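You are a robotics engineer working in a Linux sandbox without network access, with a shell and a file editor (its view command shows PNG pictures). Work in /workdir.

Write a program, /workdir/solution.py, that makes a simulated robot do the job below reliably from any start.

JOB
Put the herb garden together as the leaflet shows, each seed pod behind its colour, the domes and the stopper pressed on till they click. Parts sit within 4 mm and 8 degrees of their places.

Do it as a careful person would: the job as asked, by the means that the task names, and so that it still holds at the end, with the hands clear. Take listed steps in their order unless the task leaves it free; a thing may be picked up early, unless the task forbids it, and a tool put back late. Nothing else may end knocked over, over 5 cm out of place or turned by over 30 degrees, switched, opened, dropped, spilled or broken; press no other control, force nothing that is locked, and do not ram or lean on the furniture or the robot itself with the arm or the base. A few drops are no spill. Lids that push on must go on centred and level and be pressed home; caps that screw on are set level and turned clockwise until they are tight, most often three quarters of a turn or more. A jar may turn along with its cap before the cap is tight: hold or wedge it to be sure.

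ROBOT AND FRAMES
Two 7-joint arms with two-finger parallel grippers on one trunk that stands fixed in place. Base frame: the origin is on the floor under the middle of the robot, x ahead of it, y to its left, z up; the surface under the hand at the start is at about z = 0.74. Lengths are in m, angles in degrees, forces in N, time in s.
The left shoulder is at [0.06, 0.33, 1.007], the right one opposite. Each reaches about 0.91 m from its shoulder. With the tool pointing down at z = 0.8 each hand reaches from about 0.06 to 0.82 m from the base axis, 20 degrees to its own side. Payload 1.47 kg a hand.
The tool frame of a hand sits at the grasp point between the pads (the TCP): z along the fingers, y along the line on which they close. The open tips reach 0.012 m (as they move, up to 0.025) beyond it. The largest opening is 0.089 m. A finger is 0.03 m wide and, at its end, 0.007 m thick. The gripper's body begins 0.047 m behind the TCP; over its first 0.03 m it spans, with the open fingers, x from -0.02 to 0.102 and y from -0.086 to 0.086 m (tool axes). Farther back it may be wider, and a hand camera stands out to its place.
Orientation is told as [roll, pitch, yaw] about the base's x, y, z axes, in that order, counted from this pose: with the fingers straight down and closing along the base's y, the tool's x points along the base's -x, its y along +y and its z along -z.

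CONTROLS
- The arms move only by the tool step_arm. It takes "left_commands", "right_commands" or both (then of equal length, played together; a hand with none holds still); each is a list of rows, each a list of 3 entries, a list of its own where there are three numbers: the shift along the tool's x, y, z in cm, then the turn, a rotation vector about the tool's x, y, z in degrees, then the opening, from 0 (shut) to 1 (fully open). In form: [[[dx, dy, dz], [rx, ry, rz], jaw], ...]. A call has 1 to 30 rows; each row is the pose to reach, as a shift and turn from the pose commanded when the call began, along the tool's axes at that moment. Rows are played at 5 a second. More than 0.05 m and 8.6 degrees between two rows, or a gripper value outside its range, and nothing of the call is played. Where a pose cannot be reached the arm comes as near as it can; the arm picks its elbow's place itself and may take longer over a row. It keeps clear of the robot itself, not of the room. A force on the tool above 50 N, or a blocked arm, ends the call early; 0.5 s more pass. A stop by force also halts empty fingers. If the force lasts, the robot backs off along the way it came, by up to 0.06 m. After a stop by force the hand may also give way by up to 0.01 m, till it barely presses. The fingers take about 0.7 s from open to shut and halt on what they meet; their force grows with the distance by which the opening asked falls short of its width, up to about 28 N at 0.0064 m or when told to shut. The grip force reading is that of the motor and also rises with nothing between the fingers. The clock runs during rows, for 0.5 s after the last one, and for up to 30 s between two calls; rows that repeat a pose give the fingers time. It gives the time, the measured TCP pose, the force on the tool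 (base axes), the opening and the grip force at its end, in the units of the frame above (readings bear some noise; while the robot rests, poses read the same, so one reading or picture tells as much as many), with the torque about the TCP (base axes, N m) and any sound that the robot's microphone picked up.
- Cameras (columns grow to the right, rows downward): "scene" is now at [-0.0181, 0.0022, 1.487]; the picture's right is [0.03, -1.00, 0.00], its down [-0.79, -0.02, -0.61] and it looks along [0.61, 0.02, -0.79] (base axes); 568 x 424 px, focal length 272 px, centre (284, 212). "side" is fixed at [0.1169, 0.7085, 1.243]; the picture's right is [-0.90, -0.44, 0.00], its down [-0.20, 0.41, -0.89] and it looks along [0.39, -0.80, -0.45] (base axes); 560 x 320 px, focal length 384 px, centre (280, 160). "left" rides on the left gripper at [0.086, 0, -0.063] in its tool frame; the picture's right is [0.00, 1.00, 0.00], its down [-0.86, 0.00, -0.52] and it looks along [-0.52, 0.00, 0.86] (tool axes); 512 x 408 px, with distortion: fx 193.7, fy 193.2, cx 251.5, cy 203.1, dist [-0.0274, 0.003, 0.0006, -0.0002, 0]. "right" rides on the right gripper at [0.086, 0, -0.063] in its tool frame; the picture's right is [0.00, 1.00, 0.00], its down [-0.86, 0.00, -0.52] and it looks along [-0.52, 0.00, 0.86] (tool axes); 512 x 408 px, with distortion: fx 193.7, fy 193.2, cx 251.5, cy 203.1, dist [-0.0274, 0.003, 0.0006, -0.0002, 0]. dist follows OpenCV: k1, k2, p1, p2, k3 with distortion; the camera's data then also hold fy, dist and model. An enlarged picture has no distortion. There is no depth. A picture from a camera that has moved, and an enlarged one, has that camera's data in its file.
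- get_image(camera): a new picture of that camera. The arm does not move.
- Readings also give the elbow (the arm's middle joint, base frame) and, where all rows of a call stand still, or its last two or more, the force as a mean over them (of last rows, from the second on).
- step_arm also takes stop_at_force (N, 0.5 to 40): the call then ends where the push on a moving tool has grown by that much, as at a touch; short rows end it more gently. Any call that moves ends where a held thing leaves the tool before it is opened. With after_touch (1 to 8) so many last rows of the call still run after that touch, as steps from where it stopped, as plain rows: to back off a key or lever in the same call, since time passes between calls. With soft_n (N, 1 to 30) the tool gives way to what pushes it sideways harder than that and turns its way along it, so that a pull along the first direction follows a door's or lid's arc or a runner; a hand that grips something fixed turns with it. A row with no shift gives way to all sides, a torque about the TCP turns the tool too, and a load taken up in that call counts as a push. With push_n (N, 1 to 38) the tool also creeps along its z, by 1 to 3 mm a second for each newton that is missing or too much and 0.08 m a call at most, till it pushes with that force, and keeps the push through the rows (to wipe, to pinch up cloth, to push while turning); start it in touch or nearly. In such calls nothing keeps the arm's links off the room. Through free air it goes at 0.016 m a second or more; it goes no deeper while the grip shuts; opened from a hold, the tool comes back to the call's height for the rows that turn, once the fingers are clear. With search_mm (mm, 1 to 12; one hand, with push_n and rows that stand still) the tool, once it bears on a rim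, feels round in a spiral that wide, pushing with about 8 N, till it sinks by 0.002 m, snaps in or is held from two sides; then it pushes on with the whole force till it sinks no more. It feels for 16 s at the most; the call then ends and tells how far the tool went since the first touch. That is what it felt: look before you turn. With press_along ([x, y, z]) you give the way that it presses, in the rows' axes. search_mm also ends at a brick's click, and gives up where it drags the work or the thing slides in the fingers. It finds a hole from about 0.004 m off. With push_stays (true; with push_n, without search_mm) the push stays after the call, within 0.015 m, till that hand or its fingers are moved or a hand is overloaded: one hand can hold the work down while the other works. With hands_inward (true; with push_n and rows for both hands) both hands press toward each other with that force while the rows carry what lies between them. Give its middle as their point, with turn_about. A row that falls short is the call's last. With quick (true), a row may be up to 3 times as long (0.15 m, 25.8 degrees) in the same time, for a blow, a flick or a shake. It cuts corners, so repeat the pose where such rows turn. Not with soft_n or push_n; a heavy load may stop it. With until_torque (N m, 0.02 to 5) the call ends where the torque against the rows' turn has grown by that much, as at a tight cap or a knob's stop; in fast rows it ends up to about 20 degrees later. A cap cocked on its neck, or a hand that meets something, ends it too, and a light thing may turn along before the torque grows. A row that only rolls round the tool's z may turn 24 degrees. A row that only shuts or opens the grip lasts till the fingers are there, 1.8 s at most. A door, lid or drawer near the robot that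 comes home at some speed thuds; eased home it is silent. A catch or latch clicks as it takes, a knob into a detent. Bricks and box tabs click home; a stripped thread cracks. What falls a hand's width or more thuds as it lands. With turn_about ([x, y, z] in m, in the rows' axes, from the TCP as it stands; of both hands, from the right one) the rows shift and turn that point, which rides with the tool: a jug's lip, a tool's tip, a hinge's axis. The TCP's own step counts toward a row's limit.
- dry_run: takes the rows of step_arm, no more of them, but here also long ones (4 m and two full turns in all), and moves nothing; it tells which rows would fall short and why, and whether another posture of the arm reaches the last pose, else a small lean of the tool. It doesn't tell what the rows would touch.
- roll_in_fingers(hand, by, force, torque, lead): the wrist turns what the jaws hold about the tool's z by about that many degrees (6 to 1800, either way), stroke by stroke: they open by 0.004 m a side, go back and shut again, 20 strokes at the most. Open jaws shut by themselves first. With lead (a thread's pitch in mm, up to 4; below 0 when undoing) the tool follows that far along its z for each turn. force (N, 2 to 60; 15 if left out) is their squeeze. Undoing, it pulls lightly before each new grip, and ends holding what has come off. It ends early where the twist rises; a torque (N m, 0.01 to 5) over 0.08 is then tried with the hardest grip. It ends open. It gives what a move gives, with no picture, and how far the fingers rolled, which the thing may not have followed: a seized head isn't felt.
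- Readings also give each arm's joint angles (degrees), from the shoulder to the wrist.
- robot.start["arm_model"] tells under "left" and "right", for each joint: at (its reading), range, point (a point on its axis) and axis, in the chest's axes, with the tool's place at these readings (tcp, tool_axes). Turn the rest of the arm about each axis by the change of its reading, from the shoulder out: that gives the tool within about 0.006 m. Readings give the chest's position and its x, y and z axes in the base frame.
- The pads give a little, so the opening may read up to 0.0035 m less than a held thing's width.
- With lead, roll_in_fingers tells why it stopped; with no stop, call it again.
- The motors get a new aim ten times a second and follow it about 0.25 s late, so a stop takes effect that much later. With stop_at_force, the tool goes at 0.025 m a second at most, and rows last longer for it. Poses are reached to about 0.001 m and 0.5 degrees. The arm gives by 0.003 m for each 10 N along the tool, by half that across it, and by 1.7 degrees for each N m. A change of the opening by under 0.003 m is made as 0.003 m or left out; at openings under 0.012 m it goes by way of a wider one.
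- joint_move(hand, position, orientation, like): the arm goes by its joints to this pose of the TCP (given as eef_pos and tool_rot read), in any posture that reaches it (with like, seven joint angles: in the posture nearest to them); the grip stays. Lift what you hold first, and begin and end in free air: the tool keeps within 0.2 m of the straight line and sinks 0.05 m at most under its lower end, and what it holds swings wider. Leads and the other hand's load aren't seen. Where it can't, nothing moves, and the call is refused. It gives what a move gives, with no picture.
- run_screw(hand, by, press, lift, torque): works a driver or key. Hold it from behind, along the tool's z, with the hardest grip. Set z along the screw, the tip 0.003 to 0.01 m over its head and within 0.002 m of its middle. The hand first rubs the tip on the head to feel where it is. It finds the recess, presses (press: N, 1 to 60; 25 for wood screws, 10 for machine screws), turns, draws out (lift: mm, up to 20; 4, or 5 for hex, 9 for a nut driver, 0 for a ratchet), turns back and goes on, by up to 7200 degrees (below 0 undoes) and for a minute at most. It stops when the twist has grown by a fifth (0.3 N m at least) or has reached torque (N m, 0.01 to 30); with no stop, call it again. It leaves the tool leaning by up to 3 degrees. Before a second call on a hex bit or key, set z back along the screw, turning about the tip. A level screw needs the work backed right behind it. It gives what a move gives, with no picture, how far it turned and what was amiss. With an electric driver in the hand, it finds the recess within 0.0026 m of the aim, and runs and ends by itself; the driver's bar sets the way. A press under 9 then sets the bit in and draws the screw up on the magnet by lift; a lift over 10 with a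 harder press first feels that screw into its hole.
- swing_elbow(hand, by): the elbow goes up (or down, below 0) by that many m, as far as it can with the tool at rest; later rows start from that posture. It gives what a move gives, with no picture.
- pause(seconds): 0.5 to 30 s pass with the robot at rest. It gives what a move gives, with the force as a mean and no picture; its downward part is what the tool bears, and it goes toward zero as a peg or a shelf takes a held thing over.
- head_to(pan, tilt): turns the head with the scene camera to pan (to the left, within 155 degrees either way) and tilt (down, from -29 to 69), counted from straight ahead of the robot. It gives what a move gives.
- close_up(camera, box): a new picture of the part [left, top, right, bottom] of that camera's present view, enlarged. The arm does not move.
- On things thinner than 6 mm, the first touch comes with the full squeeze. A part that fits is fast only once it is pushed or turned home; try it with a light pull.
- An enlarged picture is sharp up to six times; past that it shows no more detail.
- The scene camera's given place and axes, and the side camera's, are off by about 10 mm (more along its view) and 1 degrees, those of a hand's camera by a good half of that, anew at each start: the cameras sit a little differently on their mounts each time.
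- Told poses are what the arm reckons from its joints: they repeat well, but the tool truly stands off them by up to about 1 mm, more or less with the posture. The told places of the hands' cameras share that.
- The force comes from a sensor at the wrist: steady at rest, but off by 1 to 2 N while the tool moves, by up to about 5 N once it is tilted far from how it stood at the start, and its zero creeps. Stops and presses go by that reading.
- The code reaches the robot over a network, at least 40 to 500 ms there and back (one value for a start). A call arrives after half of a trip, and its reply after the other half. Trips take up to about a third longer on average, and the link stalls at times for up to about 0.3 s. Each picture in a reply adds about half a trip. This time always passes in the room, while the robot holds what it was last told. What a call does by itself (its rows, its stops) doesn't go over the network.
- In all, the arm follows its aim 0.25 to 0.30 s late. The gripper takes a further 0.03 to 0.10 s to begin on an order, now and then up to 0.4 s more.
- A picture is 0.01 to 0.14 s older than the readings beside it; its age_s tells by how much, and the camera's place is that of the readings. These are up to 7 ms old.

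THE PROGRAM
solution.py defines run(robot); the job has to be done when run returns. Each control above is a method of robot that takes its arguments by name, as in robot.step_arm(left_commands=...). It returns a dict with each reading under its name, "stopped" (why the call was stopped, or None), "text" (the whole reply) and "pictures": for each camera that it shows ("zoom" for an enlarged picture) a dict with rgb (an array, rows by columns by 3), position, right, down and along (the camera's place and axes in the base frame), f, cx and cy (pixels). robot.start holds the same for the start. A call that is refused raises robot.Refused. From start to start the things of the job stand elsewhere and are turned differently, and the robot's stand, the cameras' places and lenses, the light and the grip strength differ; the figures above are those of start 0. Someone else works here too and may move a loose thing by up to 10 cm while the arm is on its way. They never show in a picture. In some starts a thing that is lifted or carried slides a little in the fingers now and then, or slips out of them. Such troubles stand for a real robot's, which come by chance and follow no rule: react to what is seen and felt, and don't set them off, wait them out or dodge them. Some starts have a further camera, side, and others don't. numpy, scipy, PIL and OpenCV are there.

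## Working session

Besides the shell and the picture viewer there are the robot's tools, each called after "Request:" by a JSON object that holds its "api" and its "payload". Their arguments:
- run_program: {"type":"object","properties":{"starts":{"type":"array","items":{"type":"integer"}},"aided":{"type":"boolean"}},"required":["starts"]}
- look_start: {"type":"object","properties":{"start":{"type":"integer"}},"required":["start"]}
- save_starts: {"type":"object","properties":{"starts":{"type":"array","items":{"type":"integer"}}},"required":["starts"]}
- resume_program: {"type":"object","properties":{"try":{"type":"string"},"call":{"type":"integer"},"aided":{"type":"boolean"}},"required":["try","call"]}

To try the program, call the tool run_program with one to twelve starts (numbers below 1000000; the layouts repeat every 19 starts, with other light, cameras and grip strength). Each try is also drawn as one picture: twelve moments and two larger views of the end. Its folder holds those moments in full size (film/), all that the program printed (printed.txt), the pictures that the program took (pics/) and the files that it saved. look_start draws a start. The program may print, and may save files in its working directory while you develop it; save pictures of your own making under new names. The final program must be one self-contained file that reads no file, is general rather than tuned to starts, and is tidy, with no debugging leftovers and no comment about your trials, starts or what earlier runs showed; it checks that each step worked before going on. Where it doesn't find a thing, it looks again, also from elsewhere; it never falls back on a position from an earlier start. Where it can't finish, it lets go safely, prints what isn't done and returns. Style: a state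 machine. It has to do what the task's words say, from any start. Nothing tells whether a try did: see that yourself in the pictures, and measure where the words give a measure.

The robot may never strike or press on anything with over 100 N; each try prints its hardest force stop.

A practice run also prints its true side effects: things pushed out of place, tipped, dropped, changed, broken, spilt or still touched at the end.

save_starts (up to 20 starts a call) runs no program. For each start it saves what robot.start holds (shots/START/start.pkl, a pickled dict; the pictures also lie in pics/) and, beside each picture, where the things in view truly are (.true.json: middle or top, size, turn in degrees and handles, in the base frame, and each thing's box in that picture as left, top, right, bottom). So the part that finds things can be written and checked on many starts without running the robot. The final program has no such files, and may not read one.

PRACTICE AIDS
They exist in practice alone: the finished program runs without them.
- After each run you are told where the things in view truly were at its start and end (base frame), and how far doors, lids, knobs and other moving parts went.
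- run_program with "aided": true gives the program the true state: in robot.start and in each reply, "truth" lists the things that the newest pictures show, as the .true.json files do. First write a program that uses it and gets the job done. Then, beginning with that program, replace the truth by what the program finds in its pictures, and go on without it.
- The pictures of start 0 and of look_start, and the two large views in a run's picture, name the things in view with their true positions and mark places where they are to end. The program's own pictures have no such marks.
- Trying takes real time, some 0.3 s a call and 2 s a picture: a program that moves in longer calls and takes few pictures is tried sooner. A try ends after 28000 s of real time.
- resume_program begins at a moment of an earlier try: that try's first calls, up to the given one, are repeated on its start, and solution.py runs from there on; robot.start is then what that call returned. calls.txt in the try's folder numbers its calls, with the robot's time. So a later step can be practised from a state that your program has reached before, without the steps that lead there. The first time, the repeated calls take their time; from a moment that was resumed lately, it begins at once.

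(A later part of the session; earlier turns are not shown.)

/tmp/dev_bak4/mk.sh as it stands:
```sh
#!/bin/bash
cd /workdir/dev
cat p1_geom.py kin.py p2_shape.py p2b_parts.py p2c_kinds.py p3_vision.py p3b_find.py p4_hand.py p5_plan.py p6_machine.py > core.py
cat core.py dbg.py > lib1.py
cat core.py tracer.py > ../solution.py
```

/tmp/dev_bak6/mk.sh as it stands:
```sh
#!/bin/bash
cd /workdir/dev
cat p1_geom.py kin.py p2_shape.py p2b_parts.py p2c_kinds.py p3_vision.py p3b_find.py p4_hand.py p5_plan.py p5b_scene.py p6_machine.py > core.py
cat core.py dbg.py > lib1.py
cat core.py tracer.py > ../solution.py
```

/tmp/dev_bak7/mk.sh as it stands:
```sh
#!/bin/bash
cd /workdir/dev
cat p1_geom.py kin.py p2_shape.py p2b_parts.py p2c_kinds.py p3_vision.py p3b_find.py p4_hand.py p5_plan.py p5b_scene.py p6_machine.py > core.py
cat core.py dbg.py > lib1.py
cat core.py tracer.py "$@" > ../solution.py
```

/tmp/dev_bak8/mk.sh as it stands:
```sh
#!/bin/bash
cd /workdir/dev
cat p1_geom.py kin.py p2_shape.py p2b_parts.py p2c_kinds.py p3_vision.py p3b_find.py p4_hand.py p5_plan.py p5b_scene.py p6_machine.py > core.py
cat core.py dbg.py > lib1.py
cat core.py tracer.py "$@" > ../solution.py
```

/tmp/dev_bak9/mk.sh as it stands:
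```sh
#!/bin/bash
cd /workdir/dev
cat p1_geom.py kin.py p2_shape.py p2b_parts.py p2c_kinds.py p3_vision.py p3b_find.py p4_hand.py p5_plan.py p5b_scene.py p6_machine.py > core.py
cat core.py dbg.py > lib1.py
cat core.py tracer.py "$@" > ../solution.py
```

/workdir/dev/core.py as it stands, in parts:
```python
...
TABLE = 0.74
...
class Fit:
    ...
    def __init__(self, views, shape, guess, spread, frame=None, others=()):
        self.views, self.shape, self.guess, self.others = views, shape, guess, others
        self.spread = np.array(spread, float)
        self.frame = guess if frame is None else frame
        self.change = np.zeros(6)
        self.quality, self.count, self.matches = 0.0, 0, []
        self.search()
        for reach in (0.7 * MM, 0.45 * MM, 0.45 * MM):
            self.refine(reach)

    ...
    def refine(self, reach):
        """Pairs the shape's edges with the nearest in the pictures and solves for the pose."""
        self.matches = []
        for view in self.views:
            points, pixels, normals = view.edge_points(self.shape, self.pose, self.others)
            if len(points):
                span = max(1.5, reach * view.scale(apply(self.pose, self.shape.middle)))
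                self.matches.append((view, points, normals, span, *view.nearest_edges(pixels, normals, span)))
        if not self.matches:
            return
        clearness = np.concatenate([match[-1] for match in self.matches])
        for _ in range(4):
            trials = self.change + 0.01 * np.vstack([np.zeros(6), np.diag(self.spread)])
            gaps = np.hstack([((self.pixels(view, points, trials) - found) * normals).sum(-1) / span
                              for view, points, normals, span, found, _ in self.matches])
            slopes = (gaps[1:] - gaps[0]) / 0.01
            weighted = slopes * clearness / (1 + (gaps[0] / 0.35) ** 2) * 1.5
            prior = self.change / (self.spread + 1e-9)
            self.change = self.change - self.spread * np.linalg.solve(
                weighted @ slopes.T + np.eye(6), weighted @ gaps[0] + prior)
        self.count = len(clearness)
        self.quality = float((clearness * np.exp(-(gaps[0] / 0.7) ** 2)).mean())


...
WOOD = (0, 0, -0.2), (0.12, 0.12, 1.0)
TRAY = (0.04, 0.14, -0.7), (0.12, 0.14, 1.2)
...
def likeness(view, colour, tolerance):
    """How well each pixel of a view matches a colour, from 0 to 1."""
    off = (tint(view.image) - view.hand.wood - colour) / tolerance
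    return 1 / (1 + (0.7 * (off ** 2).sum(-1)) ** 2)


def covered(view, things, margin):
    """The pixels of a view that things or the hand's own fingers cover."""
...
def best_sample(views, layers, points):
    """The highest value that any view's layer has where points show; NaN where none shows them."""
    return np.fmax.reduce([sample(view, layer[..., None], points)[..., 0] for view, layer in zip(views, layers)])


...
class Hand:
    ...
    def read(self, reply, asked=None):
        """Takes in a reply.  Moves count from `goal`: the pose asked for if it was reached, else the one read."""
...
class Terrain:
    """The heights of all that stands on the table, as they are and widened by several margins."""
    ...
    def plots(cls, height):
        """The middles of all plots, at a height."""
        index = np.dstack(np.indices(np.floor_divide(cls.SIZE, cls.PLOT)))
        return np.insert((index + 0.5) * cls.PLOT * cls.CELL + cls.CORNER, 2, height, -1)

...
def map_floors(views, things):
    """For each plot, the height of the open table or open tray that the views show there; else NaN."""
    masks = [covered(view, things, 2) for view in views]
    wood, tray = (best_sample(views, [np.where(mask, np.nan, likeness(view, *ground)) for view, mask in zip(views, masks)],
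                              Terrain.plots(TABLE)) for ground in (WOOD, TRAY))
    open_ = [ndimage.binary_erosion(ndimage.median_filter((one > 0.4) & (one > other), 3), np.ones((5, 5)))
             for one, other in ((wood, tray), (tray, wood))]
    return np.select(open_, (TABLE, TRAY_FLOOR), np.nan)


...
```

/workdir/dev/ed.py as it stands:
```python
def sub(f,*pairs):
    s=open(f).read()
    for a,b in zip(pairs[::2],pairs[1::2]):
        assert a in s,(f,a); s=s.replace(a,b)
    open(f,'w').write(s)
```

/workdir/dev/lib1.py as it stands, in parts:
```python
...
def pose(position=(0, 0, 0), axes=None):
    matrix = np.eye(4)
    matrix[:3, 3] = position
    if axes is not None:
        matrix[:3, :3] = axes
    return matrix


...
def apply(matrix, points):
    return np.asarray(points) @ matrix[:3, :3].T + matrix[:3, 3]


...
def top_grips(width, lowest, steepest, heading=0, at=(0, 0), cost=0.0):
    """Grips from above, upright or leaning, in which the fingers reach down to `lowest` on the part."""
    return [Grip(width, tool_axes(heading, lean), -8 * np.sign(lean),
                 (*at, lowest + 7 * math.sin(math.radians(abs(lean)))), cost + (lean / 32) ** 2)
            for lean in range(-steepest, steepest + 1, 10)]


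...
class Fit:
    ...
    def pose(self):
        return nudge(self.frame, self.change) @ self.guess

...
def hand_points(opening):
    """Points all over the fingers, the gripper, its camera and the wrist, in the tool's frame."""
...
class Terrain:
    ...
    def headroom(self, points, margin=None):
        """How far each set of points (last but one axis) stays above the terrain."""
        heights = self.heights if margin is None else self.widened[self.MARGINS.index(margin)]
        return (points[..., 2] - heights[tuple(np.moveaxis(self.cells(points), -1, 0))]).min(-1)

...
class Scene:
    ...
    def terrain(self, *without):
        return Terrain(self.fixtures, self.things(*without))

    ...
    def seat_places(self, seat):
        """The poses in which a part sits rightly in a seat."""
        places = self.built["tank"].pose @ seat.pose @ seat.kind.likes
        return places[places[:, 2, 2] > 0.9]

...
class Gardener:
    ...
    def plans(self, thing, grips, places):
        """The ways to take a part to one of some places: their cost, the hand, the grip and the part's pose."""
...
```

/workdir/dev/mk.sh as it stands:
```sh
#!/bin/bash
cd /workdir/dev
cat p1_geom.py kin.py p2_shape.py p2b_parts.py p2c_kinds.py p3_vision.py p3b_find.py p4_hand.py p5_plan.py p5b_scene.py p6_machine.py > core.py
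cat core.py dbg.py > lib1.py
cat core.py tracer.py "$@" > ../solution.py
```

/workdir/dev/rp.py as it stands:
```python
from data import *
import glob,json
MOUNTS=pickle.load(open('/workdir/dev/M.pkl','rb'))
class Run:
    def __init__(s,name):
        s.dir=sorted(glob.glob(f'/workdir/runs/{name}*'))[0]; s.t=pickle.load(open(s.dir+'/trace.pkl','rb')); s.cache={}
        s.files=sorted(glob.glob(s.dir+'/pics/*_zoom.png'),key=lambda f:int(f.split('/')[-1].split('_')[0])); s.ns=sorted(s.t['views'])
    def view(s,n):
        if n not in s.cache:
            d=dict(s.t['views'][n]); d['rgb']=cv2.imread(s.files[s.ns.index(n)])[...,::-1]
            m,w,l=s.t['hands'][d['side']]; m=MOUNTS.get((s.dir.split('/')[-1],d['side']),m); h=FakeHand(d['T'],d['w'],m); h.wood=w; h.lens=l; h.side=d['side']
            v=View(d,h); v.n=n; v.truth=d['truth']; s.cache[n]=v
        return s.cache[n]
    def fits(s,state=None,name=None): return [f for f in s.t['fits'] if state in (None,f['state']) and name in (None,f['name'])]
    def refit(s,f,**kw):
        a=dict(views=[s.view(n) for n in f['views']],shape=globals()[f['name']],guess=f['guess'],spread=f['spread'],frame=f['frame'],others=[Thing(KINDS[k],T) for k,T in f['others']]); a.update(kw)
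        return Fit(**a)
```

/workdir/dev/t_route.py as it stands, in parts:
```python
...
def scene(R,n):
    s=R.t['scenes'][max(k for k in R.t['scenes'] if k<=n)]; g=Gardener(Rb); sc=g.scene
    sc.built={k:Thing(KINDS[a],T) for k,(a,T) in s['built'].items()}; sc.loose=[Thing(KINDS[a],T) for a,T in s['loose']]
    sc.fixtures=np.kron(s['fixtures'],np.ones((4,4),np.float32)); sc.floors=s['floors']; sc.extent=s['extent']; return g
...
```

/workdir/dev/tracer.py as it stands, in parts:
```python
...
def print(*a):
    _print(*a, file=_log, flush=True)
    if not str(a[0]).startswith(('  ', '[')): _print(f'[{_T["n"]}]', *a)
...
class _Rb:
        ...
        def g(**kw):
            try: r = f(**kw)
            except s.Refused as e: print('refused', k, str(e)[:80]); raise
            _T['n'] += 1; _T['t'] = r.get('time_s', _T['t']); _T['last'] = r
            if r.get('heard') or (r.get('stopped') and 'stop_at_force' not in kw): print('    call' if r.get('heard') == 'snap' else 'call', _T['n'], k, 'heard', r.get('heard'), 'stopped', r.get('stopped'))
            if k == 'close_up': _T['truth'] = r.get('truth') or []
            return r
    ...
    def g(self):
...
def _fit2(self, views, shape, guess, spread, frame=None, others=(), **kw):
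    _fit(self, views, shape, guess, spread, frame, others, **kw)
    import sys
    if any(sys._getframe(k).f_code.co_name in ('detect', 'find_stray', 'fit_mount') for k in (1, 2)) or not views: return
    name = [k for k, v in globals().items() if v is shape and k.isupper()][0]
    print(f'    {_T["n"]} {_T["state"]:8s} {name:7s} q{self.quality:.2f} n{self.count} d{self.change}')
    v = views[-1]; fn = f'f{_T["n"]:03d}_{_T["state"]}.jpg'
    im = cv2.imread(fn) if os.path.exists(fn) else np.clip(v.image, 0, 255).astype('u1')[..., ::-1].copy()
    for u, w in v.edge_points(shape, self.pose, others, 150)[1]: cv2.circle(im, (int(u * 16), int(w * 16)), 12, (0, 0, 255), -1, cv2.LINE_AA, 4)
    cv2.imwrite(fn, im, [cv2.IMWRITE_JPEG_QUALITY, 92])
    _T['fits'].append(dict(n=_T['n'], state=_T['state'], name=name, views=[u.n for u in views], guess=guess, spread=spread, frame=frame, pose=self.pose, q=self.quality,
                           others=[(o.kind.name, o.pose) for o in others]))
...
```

View /tmp/m.png

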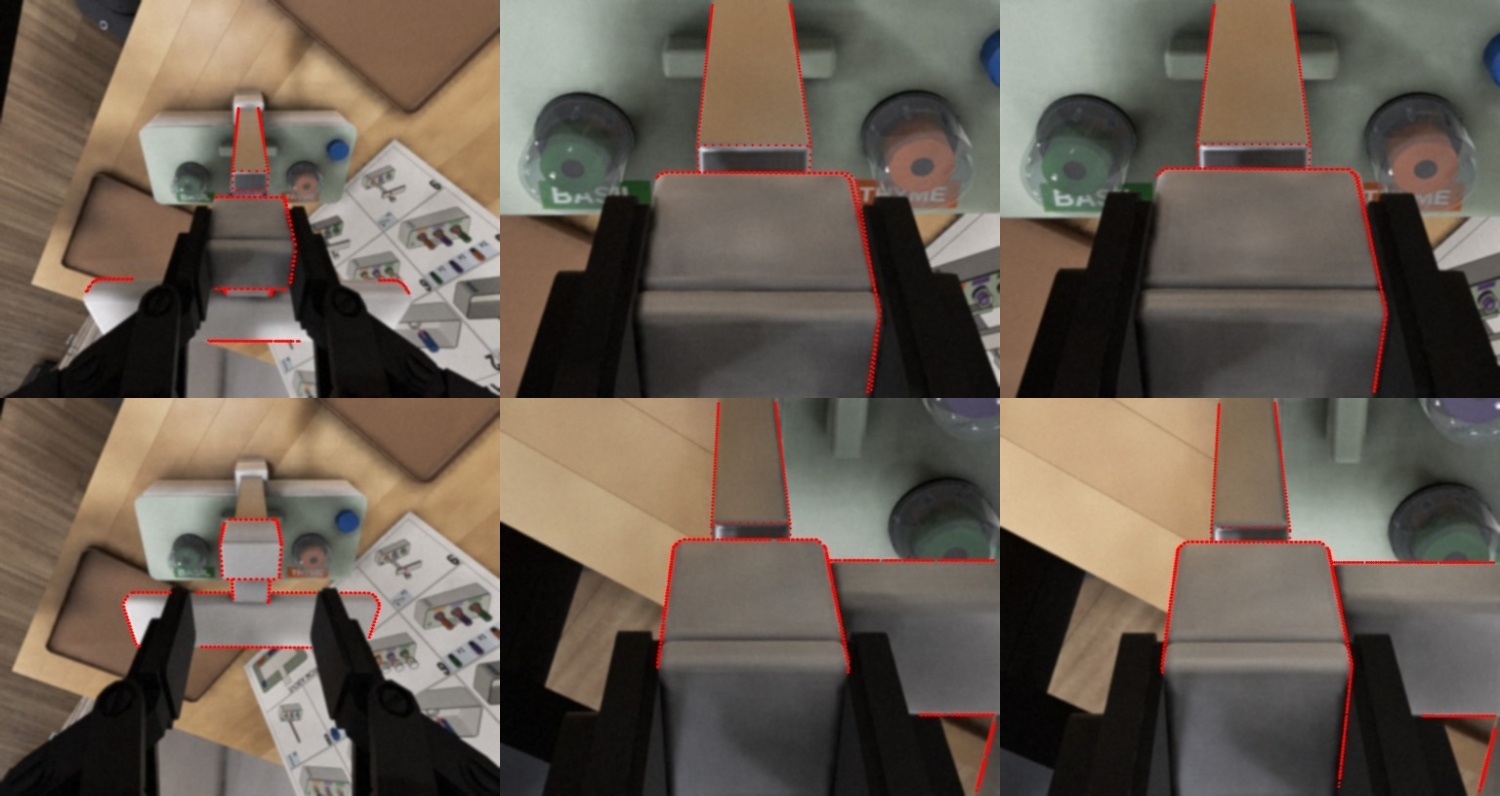

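```bash
cd /workdir; grep -n -A3 -B12 "askew" runs/040_start110/log.txt | head -90; cat dev/t_route.py | head -40
```

```text
106-    113 align    TANK    q0.59 n91 d[ 0.56 -6.67 -0.33  0.    0.    0.26]
107-    115 align    DECK    q0.72 n264 d[ 0.08 -0.1   0.15 -0.02  0.01  0.02]
108-    115 align    DECK    q0.72 n265 d[ 0.11 -0.14  0.22  0.04  0.04  0.02]
109-    115 align    DECK    q0.73 n266 d[ 0.06 -0.2   0.28  0.12  0.03  0.04]
110-    115 align    TANK    q0.59 n142 d[ 0.6  -6.73 -0.44  0.    0.    0.28]
111-    117 insert   lower True -> 11.4 F[ 0.3  0.  -1.1]
112-    119 insert   press 5 idle[-0.1  0.  -1.6] moved[-0.4  0.  -4.3] F[-0.1  0.4 -0.2]
113-    120 insert   lower True -> 6.7 F[ 0.  -0.1 -1.4]
114-    122 insert   press 5 idle[-0.1  0.  -1.6] moved[-0.1 -0.2 -1.4] F[ 0.5 -0.1 -1.2]
115-    123 insert   lower True -> 5.0 F[ 0.  -0.2 -0.3]
116-    126 check    DECK    q0.82 n305 d[ 3.14  1.69 -1.78  1.72 -2.39  0.17]
117-    126 check    DECK    q0.82 n304 d[ 3.17  1.63 -2.04  1.65 -2.47  0.18]
118:deck: the part sits askew
119-[126 257s cpu58] recover
120-[126 257s cpu58] choose
121-  == deck left at [612.26 -38.38 815.06] heading 17 lean 3
--
140-    144 align    DECK    q0.72 n264 d[-0.16  0.06  0.07 -0.01 -0.04  0.  ]
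141-    144 align    DECK    q0.72 n262 d[-0.22  0.07 -0.04 -0.07 -0.1   0.03]
142-    144 align    DECK    q0.72 n262 d[-0.24  0.09 -0.11 -0.13 -0.12  0.04]
143-    144 align    TANK    q0.63 n101 d[ 1.47 -2.76 -0.25  0.    0.    0.07]
144-    146 insert   lower True -> 9.9 F[ 0.1 -0.2  0.1]
145-    148 insert   press 5 idle[-0.1 -0.2 -1.6] moved[-0.1  0.7 -1.3] F[ 0.  -0.2 -0.8]
146-    149 insert   lower True -> 7.6 F[-0.4 -0.2 -0.1]
147-    151 insert   press 5 idle[-0.1 -0.2 -1.6] moved[-0.4 -0.4 -2.2] F[ 0.5 -0.5 -1.3]
148-    152 insert   lower True -> 5.3 F[ 0.1 -0.2 -0.7]
149-    154 insert   press 5 idle[-0.1 -0.2 -1.6] moved[ 0.1 -0.2  2.3] F[-0.2  0.  -1.1]
150-    157 check    DECK    q0.84 n296 d[ 1.7   1.32 -1.83  1.69 -2.5   0.02]
151-    157 check    DECK    q0.84 n289 d[ 1.71  1.29 -1.96  1.7  -2.62  0.04]
152:deck: the part sits askew
153-[157 313s cpu61] recover
154-[157 313s cpu61] choose
155-  == deck left at [611.88 -41.68 815.19] heading -163 lean -3
--
172-    175 align    DECK    q0.71 n269 d[-0.15  0.01  0.3  -0.1  -0.24 -0.12]
173-    175 align    TANK    q0.57 n54 d[ 2.82  2.03 -0.    0.    0.   -0.28]
174-    177 align    DECK    q0.72 n274 d[ 0.14  0.5  -0.39  0.05  0.04  0.08]
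175-    177 align    DECK    q0.72 n269 d[ 0.06  0.48 -0.55  0.14 -0.02  0.05]
176-    177 align    DECK    q0.72 n273 d[ 0.05  0.44 -0.76  0.33 -0.04  0.04]
177-    177 align    TANK    q0.57 n109 d[ 2.97  2.11 -0.14  0.    0.   -0.29]
178-    179 insert   lower True -> 10.3 F[ 0.1 -0.4 -0.8]
179-    181 insert   press 5 idle[ 0.1 -0.3 -1.7] moved[ 0.2  0.4 -1.1] F[ 0.4 -0.2 -0.7]
180-    182 insert   lower True -> 8.9 F[ 0.1 -0.1 -0.2]
181-    184 insert   press 5 idle[ 0.1 -0.3 -1.7] moved[-0.4  0.4 -0.1] F[ 0.2 -0.2 -0.8]
182-    187 check    DECK    q0.31 n305 d[ 1.91 -0.73 -0.11 -0.24  2.1   0.8 ]
183-    187 check    DECK    q0.51 n268 d[ -2.5   -0.12  -6.41 -16.13   8.89   3.88]
184:deck: the part sits askew
185-[187 368s cpu64] recover
186-[187 368s cpu64] choose
187-deck: no hand can take the part to its place
from rp import *
class Rb: start=pickle.load(open('/workdir/shots/0/start.pkl','rb'))
def scene(R,n):
    s=R.t['scenes'][max(k for k in R.t['scenes'] if k<=n)]; g=Gardener(Rb); sc=g.scene
    sc.built={k:Thing(KINDS[a],T) for k,(a,T) in s['built'].items()}; sc.loose=[Thing(KINDS[a],T) for a,T in s['loose']]
    sc.fixtures=np.kron(s['fixtures'],np.ones((4,4),np.float32)); sc.floors=s['floors']; sc.extent=s['extent']; return g
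def check(g,start,stops,thing):
    h=g.hand; ter=g.scene.terrain(thing); S=thing.shape
    dense=apply(g.held,lattice(S.corners.min(0),S.corners.max(0),0.008)); js=[h.arm.inverse([start],h.joints)[0][0]]+[j for _,j in stops]
    print('start z %.3f'%start[2,3],[ (p[:3,3].round(3),j.round()) for p,j in stops])
    for a,b in zip(js,js[1:]):
        T=h.arm.forward(np.linspace(a,b,100))[0]
        print(' load',(ter.headroom(spread_out(dense,T),4)[::5]*1000).round(),'\n hand',(ter.headroom(spread_out(hand_points(h.opening),T),4)[::5]*1000).round())
if __name__=='__main__':
    R=Run('026_start32'); g=scene(R,443); h=g.hand=g.hands[1]; f=[f for f in R.t['fits'] if f['n']==443][0]; T=R.t['views'][443]['T']
    g.thing=[t for t in g.scene.loose if t.kind.name=='post'][0]; g.held=inverse(T)@f['pose']; g.seat=g.scene.seats[-2]; g.grip=POST_GRIPS[0]
    h.pose=raised(T,0.005); h.joints=h.arm.inverse([h.pose],np.array([67,36,-4,84,-53,99,-52.]))[0][0]; h.opening=0.024
    pl=g.thing.origin@g.thing.kind.likes; g.take_aim(pl); print(g.aim.round(2))
    check(g,*route(h,raised(g.aim,0.025),g.scene.terrain(g.thing),apply(g.held,KINDS["post"].box)),g.thing)
    R=Run('026_start27'); g=scene(R,512); h=g.hand=g.hands[1]; f=[f for f in R.t['fits'] if f['n']==512][0]; T=R.t['views'][512]['T']
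    g.thing=g.scene.loose[0]; g.held=inverse(T)@f['pose']; g.seat=g.scene.seats[-1]; g.grip=KINDS['lamp'].grips[0]
    h.pose=raised(T,0.03); h.joints=h.arm.inverse([h.pose])[0][0]; h.opening=0.027; g.take_aim(g.scene.seat_places(g.seat))
    check(g,*route(h,raised(g.aim,0.062),g.scene.terrain(g.thing),apply(g.held,KINDS["lamp"].box)),g.thing)
```

```bash
cd /workdir/dev; ./mk.sh; cat > e34.py <<'E'
from t_route import *
R=Run('040_start110'); g=scene(R,187); g.seat=g.scene.seats[1]
th=[t for t in g.scene.loose if t.kind.name=='deck'][0]; print(th.pose.round(3), g.scene.built['tank'].pose.round(3))
places=g.scene.seat_places(g.seat)
for low in (16,19,22,24):
    grips=top_grips(12.5, low, 30, 0, (0, 35)) + top_grips(12.5, low, 30, 180, (0, 35))
    print(low,[(round(p[0],2),p[2].side) for p in g.plans(th,grips,places)])
    T=th.pose@grips[3].tool; print(T[:3,3], T[2,1], g.scene.terrain(th).headroom(apply(T,hand_points(grips[3].opening)),2))
E
python3 e34.py
```

```text
[[ 0.92 -0.36  0.14  0.61]
 [ 0.31  0.91  0.28 -0.04]
 [-0.23 -0.21  0.95  0.8 ]
 [ 0.    0.    0.    1.  ]] [[ 0.96 -0.28  0.    0.61]
 [ 0.28  0.96  0.   -0.04]
 [ 0.    0.    1.    0.74]
 [ 0.    0.    0.    1.  ]]
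16 []
[0.6  0.   0.83] 0.21474019466807043 -0.01494812825749059
19 []
[0.6  0.   0.83] 0.21474019466807043 -0.012101776541775355
22 []
[0.6  0.01 0.83] 0.21474019466807043 -0.009255424826060232
24 []
[0.61 0.01 0.84] 0.21474019466807043 -0.007357857015583336
```

```bash
cd /workdir/dev; cp -r /workdir/dev /tmp/dev_bak10; cat ed.py; head -5 p1_geom.py; for f in p1_geom kin p2_shape p2b_parts p2c_kinds p3_vision p3b_find p4_hand p5_plan p5b_scene p6_machine; do echo "== $f: first[$(head -1 $f.py | cut -c1-40)] last[$(tail -1 $f.py | cut -c1-40)]"; done
python3 - <<'E'
import ast,re,collections
src=open('/workdir/dev/core.py').read(); t=ast.parse(src)
names=collections.Counter(re.findall(r'[A-Za-z_][A-Za-z_0-9]*',src))
for n in ast.walk(t):
    if isinstance(n,(ast.FunctionDef,ast.ClassDef)) and names[n.name]<2: print('def',n.name)
    if isinstance(n,ast.Name) and isinstance(n.ctx,ast.Store) and names[n.id]<2: print('var',n.id)
st={n.attr for n in ast.walk(t) if isinstance(n,ast.Attribute) and isinstance(n.ctx,ast.Store)}
ld={n.attr for n in ast.walk(t) if isinstance(n,ast.Attribute) and isinstance(n.ctx,ast.Load)}
print(st-ld)
for f in ast.walk(t):
    if isinstance(f,ast.FunctionDef):
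        s={n.id for n in ast.walk(f) if isinstance(n,ast.Name) and isinstance(n.ctx,ast.Store)}|{a.arg for a in f.args.args}
        l={n.id for n in ast.walk(f) if isinstance(n,ast.Name) and isinstance(n.ctx,ast.Load)}
        if s-l-{'_','self'}: print(f.name,s-l-{'_','self'})
E
```

```text
def sub(f,*pairs):
    s=open(f).read()
    for a,b in zip(pairs[::2],pairs[1::2]):
        assert a in s,(f,a); s=s.replace(a,b)
    open(f,'w').write(s)
import contextlib
import enum
import functools
import itertools
import math
== p1_geom: first[import contextlib] last[]
== kin: first[class Kinematics:] last[        return joints, np.where(length(e]
== p2_shape: first[# --------------------------------------] last[]
== p2b_parts: first[# --------------------------------------] last[]
== p2c_kinds: first[TABLE = 0.74] last[]
== p3_vision: first[# --------------------------------------] last[]
== p3b_find: first[# --------------------------------------] last[    return np.array([length(fit.change[:]
== p4_hand: first[# --------------------------------------] last[]
== p5_plan: first[# --------------------------------------] last[]
== p5b_scene: first[# --------------------------------------] last[]
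== p6_machine: first[# --------------------------------------] last[    Gardener(robot).run()]
def calibrate
def survey
def choose
def approach
def grasp
def carry
def feel
def align
def release
def check
def recover
def finish
{'count'}
```

```bash
cd /workdir/dev; python3 - <<'E'
from ed import sub
doc='''"""Puts the herb garden together as its leaflet shows.

The hand cameras are first calibrated on a part of the kit.  All parts are found by their colours and
measured by fitting their outlines to enlarged pictures.  For each step of the leaflet (filter, deck,
baskets, seed pods behind their labels, domes, stopper, post, lamp) a hand takes the part, lines it up
with its place in the same pictures, lowers it by touch, presses it home and checks how it sits.
`Gardener` is the state machine; a step that goes wrong raises `Setback` and is taken up again.
"""

'''
s=open('p1_geom.py').read(); open('p1_geom.py','w').write(doc+s)
for f in ('kin.py','p3b_find.py'):
    s=open(f).read().rstrip('\n'); open(f,'w').write(s+'\n\n\n')
bar='# '+'-'*94+'\n'
sub('p2c_kinds.py','TABLE = 0.74\n',bar+'# The kinds of parts, the ways to hold them, and their places\n'+bar+'\nTABLE = 0.74\n')
sub('p3_vision.py','self.quality, self.count, self.matches = 0.0, 0, []','self.quality, self.matches = 0.0, []','        self.count = len(clearness)\n','')
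sub('tracer.py','n{self.count}','n{sum(len(m[1]) for m in self.matches)}')
sub('p5_plan.py','''    masks = [covered(view, things, 2) for view in views]
    wood, tray = (best_sample(views, [np.where(mask, np.nan, likeness(view, *ground)) for view, mask in zip(views, masks)],
                              Terrain.plots(TABLE)) for ground in (WOOD, TRAY))
''','''    masks = [np.where(covered(view, things, 2), np.nan, 1.0) for view in views]
    wood, tray = (best_sample(views, [mask * likeness(view, *ground) for view, mask in zip(views, masks)],
                              Terrain.plots(TABLE)) for ground in (WOOD, TRAY))
''')
E
./mk.sh; grep -n "\.count\b" *.py | grep -v "^e\|^t_" | head; awk 'length > 120' core.py; python3 -c "import core; print('ok')"; grep -n "#" core.py | grep -v -- "-----" ; cp core.py ../solution.py
```

```text
t1.py:25:        print(k,*out,f.count,round((time.time()-t)/3,2),round(v.noise,2))
ok
22:# Geometry.  Poses are 4 x 4 matrices; lengths are in metres and angles in degrees.
171:# Shapes and views
276:# The kit and the gripper (millimetres).  A part's origin is the middle of its foot as it stands
277:# in the finished garden, with x along the tank and y toward the tank's socket.
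335:POST = Shape([block(0, 0, 0.8, 23.4, 16, 188.4, 0.8, (0, 1))])     # its edges are rounded
341:# The kinds of parts, the ways to hold them, and their places
419:        self.ranged = shape is not POST             # whether one picture tells how far away it is
420:        self.stretch = 4 if shape is POST else 1    # how much less sure its place is along its length
531:# Fitting shapes to pictures
723:# Finding things
968:# The hands
1083:# Room to move
1101:    PLOT = 4    # cells to the side of a plot, the unit of coarser maps
1204:# What is known of the table
1216:        self.extent = np.zeros((0, 2))     # points that are known to lie over the table
1297:# The job
1336:        self.held = None        # the part's pose in the tool's frame
1337:        self.aim = None         # the tool's pose with the part in its place
1338:        self.fitting = None     # the part's place in the frame of the part that it goes into
1339:        self.site = None        # the pose of that other part, as last measured
1340:        self.detour = None      # where to put the part aside, if it can't go straight to its place
1341:        self.failed = None      # the state of the last setback
1342:        self.setbacks = 0       # in this step of the leaflet
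1343:        self.misses = 0         # with this hold of the part
1344:        self.short = 0.0        # how far above its place the part was let go
1345:        self.presses = 0        # since the part was let go
1346:        self.picks = []         # the tool poses tried in this step
1347:        self.home = False       # whether the part has clicked or been felt to be home
1362:    # Getting about and looking
1459:    # Planning
1510:    # States
```

```bash
cd /workdir/dev; ./mk.sh
```

```text
(no output)
```

Request:
{"api": "run_program", "payload": {"starts": [110,116,117,118,119,120,121,122]}}

```text
start 110: the program ran to its end; ended at 788 s after 428 calls; force stops 0; side effects: none; picture: runs/041_start110/film.png
truly, at the start (base frame, m): herb garden tank middle [0.602, -0.02, 0.775], turned 17.0 degrees; filter cartridge middle [0.682, 0.427, 0.77], turned -86.0 degrees; grow deck middle [0.579, 0.287, 0.76], turned 4.0 degrees; net basket middle [0.456, 0.413, 0.766], turned -86.0 degrees; basil seed pod middle [0.47, -0.329, 0.772], turned -88.0 degrees; net basket middle [0.532, 0.418, 0.766], turned -86.0 degrees; chive seed pod middle [0.466, -0.204, 0.772], turned -88.0 degrees; net basket middle [0.608, 0.422, 0.766], turned -86.0 degrees; thyme seed pod middle [0.468, -0.266, 0.772], turned -88.0 degrees; lamp post middle [0.595, -0.407, 0.752], turned -88.0 degrees; grow lamp middle [0.622, -0.315, 0.761], turned -178.0 degrees; sprouting dome middle [0.728, -0.21, 0.761], turned 76.0 degrees; sprouting dome middle [0.614, -0.191, 0.761], turned -115.0 degrees; sprouting dome middle [0.528, -0.218, 0.761], turned 78.0 degrees; filler stopper middle [0.541, -0.355, 0.755], turned -88.0 degrees; brown parts tray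 middle [0.591, -0.295, 0.747], turned -88.0 degrees
truly, at the end (base frame, m): herb garden tank middle [0.607, -0.017, 0.775], turned 17.0 degrees; filter cartridge middle [0.569, -0.02, 0.773], turned -158.0 degrees; grow deck middle [0.61, -0.031, 0.818], turned 17.0 degrees; net basket middle [0.541, -0.063, 0.804], turned -162.0 degrees; basil seed pod middle [0.541, -0.063, 0.814], turned -71.0 degrees; net basket middle [0.686, -0.019, 0.804], turned -132.0 degrees; chive seed pod middle [0.612, -0.04, 0.814], turned -71.0 degrees; net basket middle [0.613, -0.04, 0.804], turned -128.0 degrees; thyme seed pod middle [0.686, -0.018, 0.814], turned -72.0 degrees; lamp post middle [0.59, 0.039, 0.865], turned -163.0 degrees; grow lamp middle [0.605, -0.005, 0.948], turned 17.0 degrees; sprouting dome middle [0.686, -0.019, 0.834], turned 93.0 degrees; sprouting dome middle [0.541, -0.063, 0.834], turned -98.0 degrees; sprouting dome middle [0.613, -0.04, 0.834], turned 96.0 degrees; filler stopper middle [0.708, 0.032, 0.817], turned -101.0 degrees; brown parts tray middle [0.576, 0.342, 0.747], turned -86.0 degrees
[379] refused joint_move it found no way there; nothing moved
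[379] refused joint_move it found no way there; nothing moved
[379] refused joint_move it found no way there; nothing moved
[423] The herb garden is put together.

start 116: the program ran to its end; ended at 719 s after 424 calls; force stops 0; side effects: none; picture: runs/041_start116/film.png
truly, at the start (base frame, m): herb garden tank middle [0.529, 0.104, 0.775], turned 166.0 degrees; filter cartridge middle [0.633, 0.459, 0.77], turned -94.0 degrees; grow deck middle [0.512, 0.334, 0.76], turned -4.0 degrees; net basket middle [0.406, 0.475, 0.766], turned -94.0 degrees; basil seed pod middle [0.409, -0.255, 0.772], turned -90.0 degrees; net basket middle [0.482, 0.469, 0.766], turned -94.0 degrees; chive seed pod middle [0.41, -0.13, 0.772], turned -90.0 degrees; net basket middle [0.558, 0.464, 0.766], turned -94.0 degrees; thyme seed pod middle [0.41, -0.192, 0.772], turned -90.0 degrees; lamp post middle [0.531, -0.337, 0.752], turned -90.0 degrees; grow lamp middle [0.561, -0.246, 0.761], turned 180.0 degrees; sprouting dome middle [0.654, -0.127, 0.761], turned -90.0 degrees; sprouting dome middle [0.577, -0.127, 0.761], turned -90.0 degrees; sprouting dome middle [0.499, -0.138, 0.761], turned -22.0 degrees; filler stopper middle [0.479, -0.283, 0.755], turned -90.0 degrees; brown parts tray middle [0.515, 0.389, 0.747], turned -94.0 degrees
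truly, at the end (base frame, m): herb garden tank middle [0.534, 0.103, 0.775], turned 166.0 degrees; filter cartridge middle [0.57, 0.085, 0.774], turned -109.0 degrees; grow deck middle [0.537, 0.116, 0.818], turned 166.0 degrees; net basket middle [0.466, 0.143, 0.804], turned -141.0 degrees; basil seed pod middle [0.611, 0.107, 0.814], turned -44.0 degrees; net basket middle [0.539, 0.125, 0.804], turned -170.0 degrees; chive seed pod middle [0.538, 0.125, 0.814], turned -75.0 degrees; net basket middle [0.611, 0.107, 0.804], turned -105.0 degrees; thyme seed pod middle [0.466, 0.143, 0.814], turned -58.0 degrees; lamp post middle [0.52, 0.046, 0.865], turned 166.0 degrees; grow lamp middle [0.531, 0.091, 0.948], turned 166.0 degrees; sprouting dome middle [0.466, 0.143, 0.834], turned -59.0 degrees; sprouting dome middle [0.539, 0.125, 0.834], turned -74.0 degrees; sprouting dome middle [0.611, 0.107, 0.834], turned 9.0 degrees; filler stopper middle [0.421, 0.113, 0.817], turned -119.0 degrees; brown parts tray middle [0.515, 0.389, 0.747], turned -94.0 degrees
[378] refused joint_move it found no way there; nothing moved
[421] The herb garden is put together.

start 117: the program ran to its end; ended at 704 s after 416 calls; force stops 0; side effects: none; picture: runs/041_start117/film.png
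truly, at the start (base frame, m): herb garden tank middle [0.513, 0.099, 0.775], turned 178.0 degrees; filter cartridge middle [0.653, 0.459, 0.77], turned -92.0 degrees; grow deck middle [0.536, 0.331, 0.76], turned -2.0 degrees; net basket middle [0.426, 0.468, 0.766], turned -92.0 degrees; basil seed pod middle [0.418, -0.25, 0.772], turned -82.0 degrees; net basket middle [0.502, 0.465, 0.766], turned -92.0 degrees; chive seed pod middle [0.4, -0.126, 0.772], turned -82.0 degrees; net basket middle [0.578, 0.462, 0.766], turned -92.0 degrees; thyme seed pod middle [0.409, -0.188, 0.772], turned -82.0 degrees; lamp post middle [0.551, -0.313, 0.752], turned -82.0 degrees; grow lamp middle [0.567, -0.219, 0.761], turned -172.0 degrees; sprouting dome middle [0.641, -0.088, 0.761], turned -82.0 degrees; sprouting dome middle [0.565, -0.099, 0.761], turned -82.0 degrees; sprouting dome middle [0.461, -0.107, 0.761], turned -167.0 degrees; filler stopper middle [0.491, -0.268, 0.755], turned -82.0 degrees; brown parts tray middle [0.535, -0.203, 0.747], turned -82.0 degrees
truly, at the end (base frame, m): herb garden tank middle [0.519, 0.096, 0.775], turned 177.0 degrees; filter cartridge middle [0.556, 0.085, 0.773], turned -97.0 degrees; grow deck middle [0.52, 0.109, 0.818], turned 177.0 degrees; net basket middle [0.52, 0.12, 0.804], turned -156.0 degrees; basil seed pod middle [0.595, 0.115, 0.814], turned -40.0 degrees; net basket middle [0.446, 0.123, 0.804], turned -148.0 degrees; chive seed pod middle [0.52, 0.119, 0.814], turned -84.0 degrees; net basket middle [0.595, 0.114, 0.804], turned -93.0 degrees; thyme seed pod middle [0.445, 0.123, 0.814], turned -56.0 degrees; lamp post middle [0.515, 0.038, 0.865], turned 177.0 degrees; grow lamp middle [0.518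, 0.084, 0.948], turned 177.0 degrees; sprouting dome middle [0.446, 0.123, 0.834], turned -56.0 degrees; sprouting dome middle [0.52, 0.12, 0.834], turned -69.0 degrees; sprouting dome middle [0.595, 0.114, 0.834], turned -140.0 degrees; filler stopper middle [0.406, 0.085, 0.817], turned -100.0 degrees; brown parts tray middle [0.538, 0.386, 0.747], turned -92.0 degrees
[414] The herb garden is put together.

start 118: the program ran to its end; ended at 644 s after 435 calls; force stops 0; side effects: none; picture: runs/041_start118/film.png
truly, at the start (base frame, m): herb garden tank middle [0.55, 0.078, 0.775], turned -3.0 degrees; filter cartridge middle [0.667, 0.444, 0.77], turned -89.0 degrees; grow deck middle [0.558, 0.308, 0.76], turned 1.0 degrees; net basket middle [0.44, 0.439, 0.766], turned -89.0 degrees; basil seed pod middle [0.434, -0.293, 0.772], turned -90.0 degrees; net basket middle [0.516, 0.441, 0.766], turned -89.0 degrees; chive seed pod middle [0.433, -0.168, 0.772], turned -90.0 degrees; net basket middle [0.592, 0.442, 0.766], turned -89.0 degrees; thyme seed pod middle [0.433, -0.23, 0.772], turned -90.0 degrees; lamp post middle [0.556, -0.374, 0.752], turned -90.0 degrees; grow lamp middle [0.586, -0.282, 0.761], turned -180.0 degrees; sprouting dome middle [0.677, -0.163, 0.761], turned -90.0 degrees; sprouting dome middle [0.6, -0.163, 0.761], turned -90.0 degrees; sprouting dome middle [0.521, -0.153, 0.761], turned 39.0 degrees; filler stopper middle [0.504, -0.32, 0.755], turned -90.0 degrees; brown parts tray middle [0.556, -0.262, 0.747], turned -90.0 degrees
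truly, at the end (base frame, m): herb garden tank middle [0.56, 0.082, 0.775], turned -2.0 degrees; filter cartridge middle [0.524, 0.092, 0.773], turned 179.0 degrees; grow deck middle [0.559, 0.069, 0.818], turned -2.0 degrees; net basket middle [0.484, 0.061, 0.804], turned 178.0 degrees; basil seed pod middle [0.483, 0.06, 0.814], turned -92.0 degrees; net basket middle [0.559, 0.059, 0.804], turned -167.0 degrees; chive seed pod middle [0.559, 0.059, 0.814], turned -76.0 degrees; net basket middle [0.634, 0.056, 0.804], turned -107.0 degrees; thyme seed pod middle [0.634, 0.055, 0.814], turned -106.0 degrees; lamp post middle [0.562, 0.141, 0.865], turned 178.0 degrees; grow lamp middle [0.561, 0.095, 0.948], turned -2.0 degrees; sprouting dome middle [0.634, 0.056, 0.834], turned -107.0 degrees; sprouting dome middle [0.559, 0.059, 0.834], turned -61.0 degrees; sprouting dome middle [0.484, 0.061, 0.834], turned 66.0 degrees; filler stopper middle [0.672, 0.096, 0.817], turned -137.0 degrees; brown parts tray middle [0.557, 0.363, 0.747], turned -89.0 degrees
[389] refused joint_move it found no way there; nothing moved
[432] The herb garden is put together.

start 119: the program ran to its end; ended at 811 s after 454 calls; force stops 0; side effects: none; picture: runs/041_start119/film.png
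truly, at the start (base frame, m): herb garden tank middle [0.534, 0.027, 0.775], turned -38.0 degrees; filter cartridge middle [0.637, 0.425, 0.77], turned -89.0 degrees; grow deck middle [0.526, 0.291, 0.76], turned 1.0 degrees; net basket middle [0.41, 0.423, 0.766], turned -89.0 degrees; basil seed pod middle [0.41, -0.305, 0.772], turned -90.0 degrees; net basket middle [0.486, 0.424, 0.766], turned -89.0 degrees; chive seed pod middle [0.41, -0.18, 0.772], turned -90.0 degrees; net basket middle [0.562, 0.425, 0.766], turned -89.0 degrees; thyme seed pod middle [0.41, -0.242, 0.772], turned -90.0 degrees; lamp post middle [0.532, -0.387, 0.752], turned -90.0 degrees; grow lamp middle [0.562, -0.296, 0.761], turned 180.0 degrees; sprouting dome middle [0.654, -0.177, 0.761], turned -90.0 degrees; sprouting dome middle [0.58, -0.168, 0.761], turned -54.0 degrees; sprouting dome middle [0.487, -0.177, 0.761], turned -90.0 degrees; filler stopper middle [0.48, -0.333, 0.755], turned -90.0 degrees; brown parts tray middle [0.525, 0.346, 0.747], turned -89.0 degrees
truly, at the end (base frame, m): herb garden tank middle [0.543, 0.029, 0.775], turned -36.0 degrees; filter cartridge middle [0.518, 0.057, 0.773], turned 144.0 degrees; grow deck middle [0.535, 0.017, 0.818], turned -36.0 degrees; net basket middle [0.588, -0.035, 0.804], turned -141.0 degrees; basil seed pod middle [0.468, 0.054, 0.814], turned -52.0 degrees; net basket middle [0.468, 0.054, 0.804], turned -125.0 degrees; chive seed pod middle [0.527, 0.008, 0.814], turned -110.0 degrees; net basket middle [0.528, 0.009, 0.804], turned -125.0 degrees; thyme seed pod middle [0.588, -0.035, 0.814], turned -67.0 degrees; lamp post middle [0.577, 0.076, 0.865], turned 144.0 degrees; grow lamp middle [0.55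, 0.039, 0.948], turned -36.0 degrees; sprouting dome middle [0.528, 0.009, 0.834], turned -66.0 degrees; sprouting dome middle [0.588, -0.035, 0.834], turned -46.0 degrees; sprouting dome middle [0.468, 0.054, 0.834], turned -67.0 degrees; filler stopper middle [0.643, -0.024, 0.817], turned -7.0 degrees; brown parts tray middle [0.526, 0.346, 0.747], turned -89.0 degrees
[269] basil dome: the part is not where it was
[408] refused joint_move it found no way there; nothing moved
[451] The herb garden is put together.

start 120: the program ran to its end; ended at 718 s after 439 calls; force stops 0; side effects: none; picture: runs/041_start120/film.png
truly, at the start (base frame, m): herb garden tank middle [0.546, -0.108, 0.775], turned -12.0 degrees; filter cartridge middle [0.634, 0.275, 0.77], turned -90.0 degrees; grow deck middle [0.521, 0.143, 0.76], turned 0.0 degrees; net basket middle [0.407, 0.276, 0.766], turned -90.0 degrees; basil seed pod middle [0.387, -0.413, 0.772], turned -88.0 degrees; net basket middle [0.483, 0.276, 0.766], turned -90.0 degrees; chive seed pod middle [0.383, -0.288, 0.772], turned -88.0 degrees; net basket middle [0.559, 0.275, 0.766], turned -90.0 degrees; thyme seed pod middle [0.385, -0.35, 0.772], turned -88.0 degrees; lamp post middle [0.511, -0.492, 0.752], turned -88.0 degrees; grow lamp middle [0.538, -0.4, 0.761], turned -178.0 degrees; sprouting dome middle [0.627, -0.278, 0.761], turned -88.0 degrees; sprouting dome middle [0.55, -0.28, 0.761], turned -88.0 degrees; sprouting dome middle [0.46, -0.283, 0.761], turned -88.0 degrees; filler stopper middle [0.458, -0.439, 0.755], turned -88.0 degrees; brown parts tray middle [0.508, -0.38, 0.747], turned -88.0 degrees
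truly, at the end (base frame, m): herb garden tank middle [0.553, -0.107, 0.775], turned -11.0 degrees; filter cartridge middle [0.519, -0.092, 0.773], turned -161.0 degrees; grow deck middle [0.55, -0.121, 0.818], turned -11.0 degrees; net basket middle [0.621, -0.146, 0.804], turned -130.0 degrees; basil seed pod middle [0.474, -0.115, 0.814], turned -39.0 degrees; net basket middle [0.474, -0.115, 0.804], turned -101.0 degrees; chive seed pod middle [0.548, -0.131, 0.814], turned -10.0 degrees; net basket middle [0.548, -0.131, 0.804], turned -135.0 degrees; thyme seed pod middle [0.62, -0.146, 0.814], turned -39.0 degrees; lamp post middle [0.565, -0.05, 0.865], turned -11.0 degrees; grow lamp middle [0.557, -0.096, 0.948], turned -11.0 degrees; sprouting dome middle [0.621, -0.146, 0.834], turned -69.0 degrees; sprouting dome middle [0.548, -0.131, 0.834], turned -69.0 degrees; sprouting dome middle [0.474, -0.115, 0.834], turned -69.0 degrees; filler stopper middle [0.666, -0.112, 0.817], turned -100.0 degrees; brown parts tray middle [0.508, -0.38, 0.747], turned -88.0 degrees
[437] The herb garden is put together.

start 121: the program ran to its end; ended at 681 s after 446 calls; force stops 0; side effects: none; picture: runs/041_start121/film.png
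truly, at the start (base frame, m): herb garden tank middle [0.593, 0.018, 0.775], turned 178.0 degrees; filter cartridge middle [0.686, 0.397, 0.77], turned -96.0 degrees; grow deck middle [0.562, 0.276, 0.76], turned -6.0 degrees; net basket middle [0.461, 0.42, 0.766], turned -96.0 degrees; basil seed pod middle [0.441, -0.308, 0.772], turned -90.0 degrees; net basket middle [0.536, 0.412, 0.766], turned -96.0 degrees; chive seed pod middle [0.441, -0.183, 0.772], turned -90.0 degrees; net basket middle [0.612, 0.404, 0.766], turned -96.0 degrees; thyme seed pod middle [0.441, -0.245, 0.772], turned -90.0 degrees; lamp post middle [0.564, -0.389, 0.752], turned -90.0 degrees; grow lamp middle [0.593, -0.298, 0.761], turned -180.0 degrees; sprouting dome middle [0.685, -0.178, 0.761], turned -90.0 degrees; sprouting dome middle [0.608, -0.179, 0.761], turned -90.0 degrees; sprouting dome middle [0.518, -0.179, 0.761], turned -90.0 degrees; filler stopper middle [0.512, -0.335, 0.755], turned -90.0 degrees; brown parts tray middle [0.563, -0.277, 0.747], turned -90.0 degrees
truly, at the end (base frame, m): herb garden tank middle [0.602, 0.017, 0.775], turned 177.0 degrees; filter cartridge middle [0.64, 0.006, 0.773], turned -129.0 degrees; grow deck middle [0.602, 0.029, 0.818], turned 177.0 degrees; net basket middle [0.602, 0.039, 0.804], turned -159.0 degrees; basil seed pod middle [0.677, 0.035, 0.814], turned -47.0 degrees; net basket middle [0.527, 0.043, 0.804], turned -130.0 degrees; chive seed pod middle [0.601, 0.038, 0.814], turned -65.0 degrees; net basket middle [0.677, 0.035, 0.804], turned -132.0 degrees; thyme seed pod middle [0.526, 0.043, 0.814], turned -63.0 degrees; lamp post middle [0.599, -0.042, 0.865], turned 177.0 degrees; grow lamp middle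 [0.601, 0.004, 0.948], turned 177.0 degrees; sprouting dome middle [0.602, 0.039, 0.834], turned -62.0 degrees; sprouting dome middle [0.527, 0.043, 0.834], turned -63.0 degrees; sprouting dome middle [0.677, 0.035, 0.834], turned -62.0 degrees; filler stopper middle [0.489, 0.004, 0.817], turned -123.0 degrees; brown parts tray middle [0.567, 0.331, 0.747], turned -96.0 degrees
[396] refused joint_move it found no way there; nothing moved
[396] refused joint_move it found no way there; nothing moved
[442] The herb garden is put together.

start 122: the program ran to its end; ended at 779 s after 449 calls; force stops 0; side effects: none; picture: runs/041_start122/film.png
truly, at the start (base frame, m): herb garden tank middle [0.559, -0.004, 0.775], turned 173.0 degrees; filter cartridge middle [0.643, 0.341, 0.77], turned -88.0 degrees; grow deck middle [0.536, 0.204, 0.76], turned 2.0 degrees; net basket middle [0.416, 0.333, 0.766], turned -88.0 degrees; basil seed pod middle [0.412, -0.446, 0.772], turned -82.0 degrees; net basket middle [0.492, 0.335, 0.766], turned -88.0 degrees; chive seed pod middle [0.395, -0.322, 0.772], turned -82.0 degrees; net basket middle [0.568, 0.338, 0.766], turned -88.0 degrees; thyme seed pod middle [0.404, -0.383, 0.772], turned -82.0 degrees; lamp post middle [0.544, -0.51, 0.752], turned -82.0 degrees; grow lamp middle [0.562, -0.416, 0.761], turned -172.0 degrees; sprouting dome middle [0.643, -0.277, 0.761], turned 104.0 degrees; sprouting dome middle [0.56, -0.296, 0.761], turned -82.0 degrees; sprouting dome middle [0.471, -0.308, 0.761], turned -82.0 degrees; filler stopper middle [0.485, -0.464, 0.755], turned -82.0 degrees; brown parts tray middle [0.529, -0.399, 0.747], turned -82.0 degrees
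truly, at the end (base frame, m): herb garden tank middle [0.563, -0.004, 0.775], turned 172.0 degrees; filter cartridge middle [0.6, -0.018, 0.774], turned -6.0 degrees; grow deck middle [0.564, 0.009, 0.818], turned 172.0 degrees; net basket middle [0.491, 0.029, 0.804], turned -124.0 degrees; basil seed pod middle [0.638, 0.008, 0.814], turned 16.0 degrees; net basket middle [0.639, 0.009, 0.804], turned -143.0 degrees; chive seed pod middle [0.566, 0.018, 0.814], turned -119.0 degrees; net basket middle [0.566, 0.018, 0.804], turned -82.0 degrees; thyme seed pod middle [0.491, 0.029, 0.814], turned -29.0 degrees; lamp post middle [0.555, -0.062, 0.865], turned 172.0 degrees; grow lamp middle [0.561, -0.016, 0.948], turned 172.0 degrees; sprouting dome middle [0.639, 0.009, 0.834], turned 126.0 degrees; sprouting dome middle [0.566, 0.018, 0.834], turned -72.0 degrees; sprouting dome middle [0.491, 0.029, 0.834], turned -44.0 degrees; filler stopper middle [0.449, -0.007, 0.817], turned 16.0 degrees; brown parts tray middle [0.529, -0.399, 0.747], turned -82.0 degrees
[385] refused joint_move it found no way there; nothing moved
[407] post: the part does not go in
[446] The herb garden is put together.
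```

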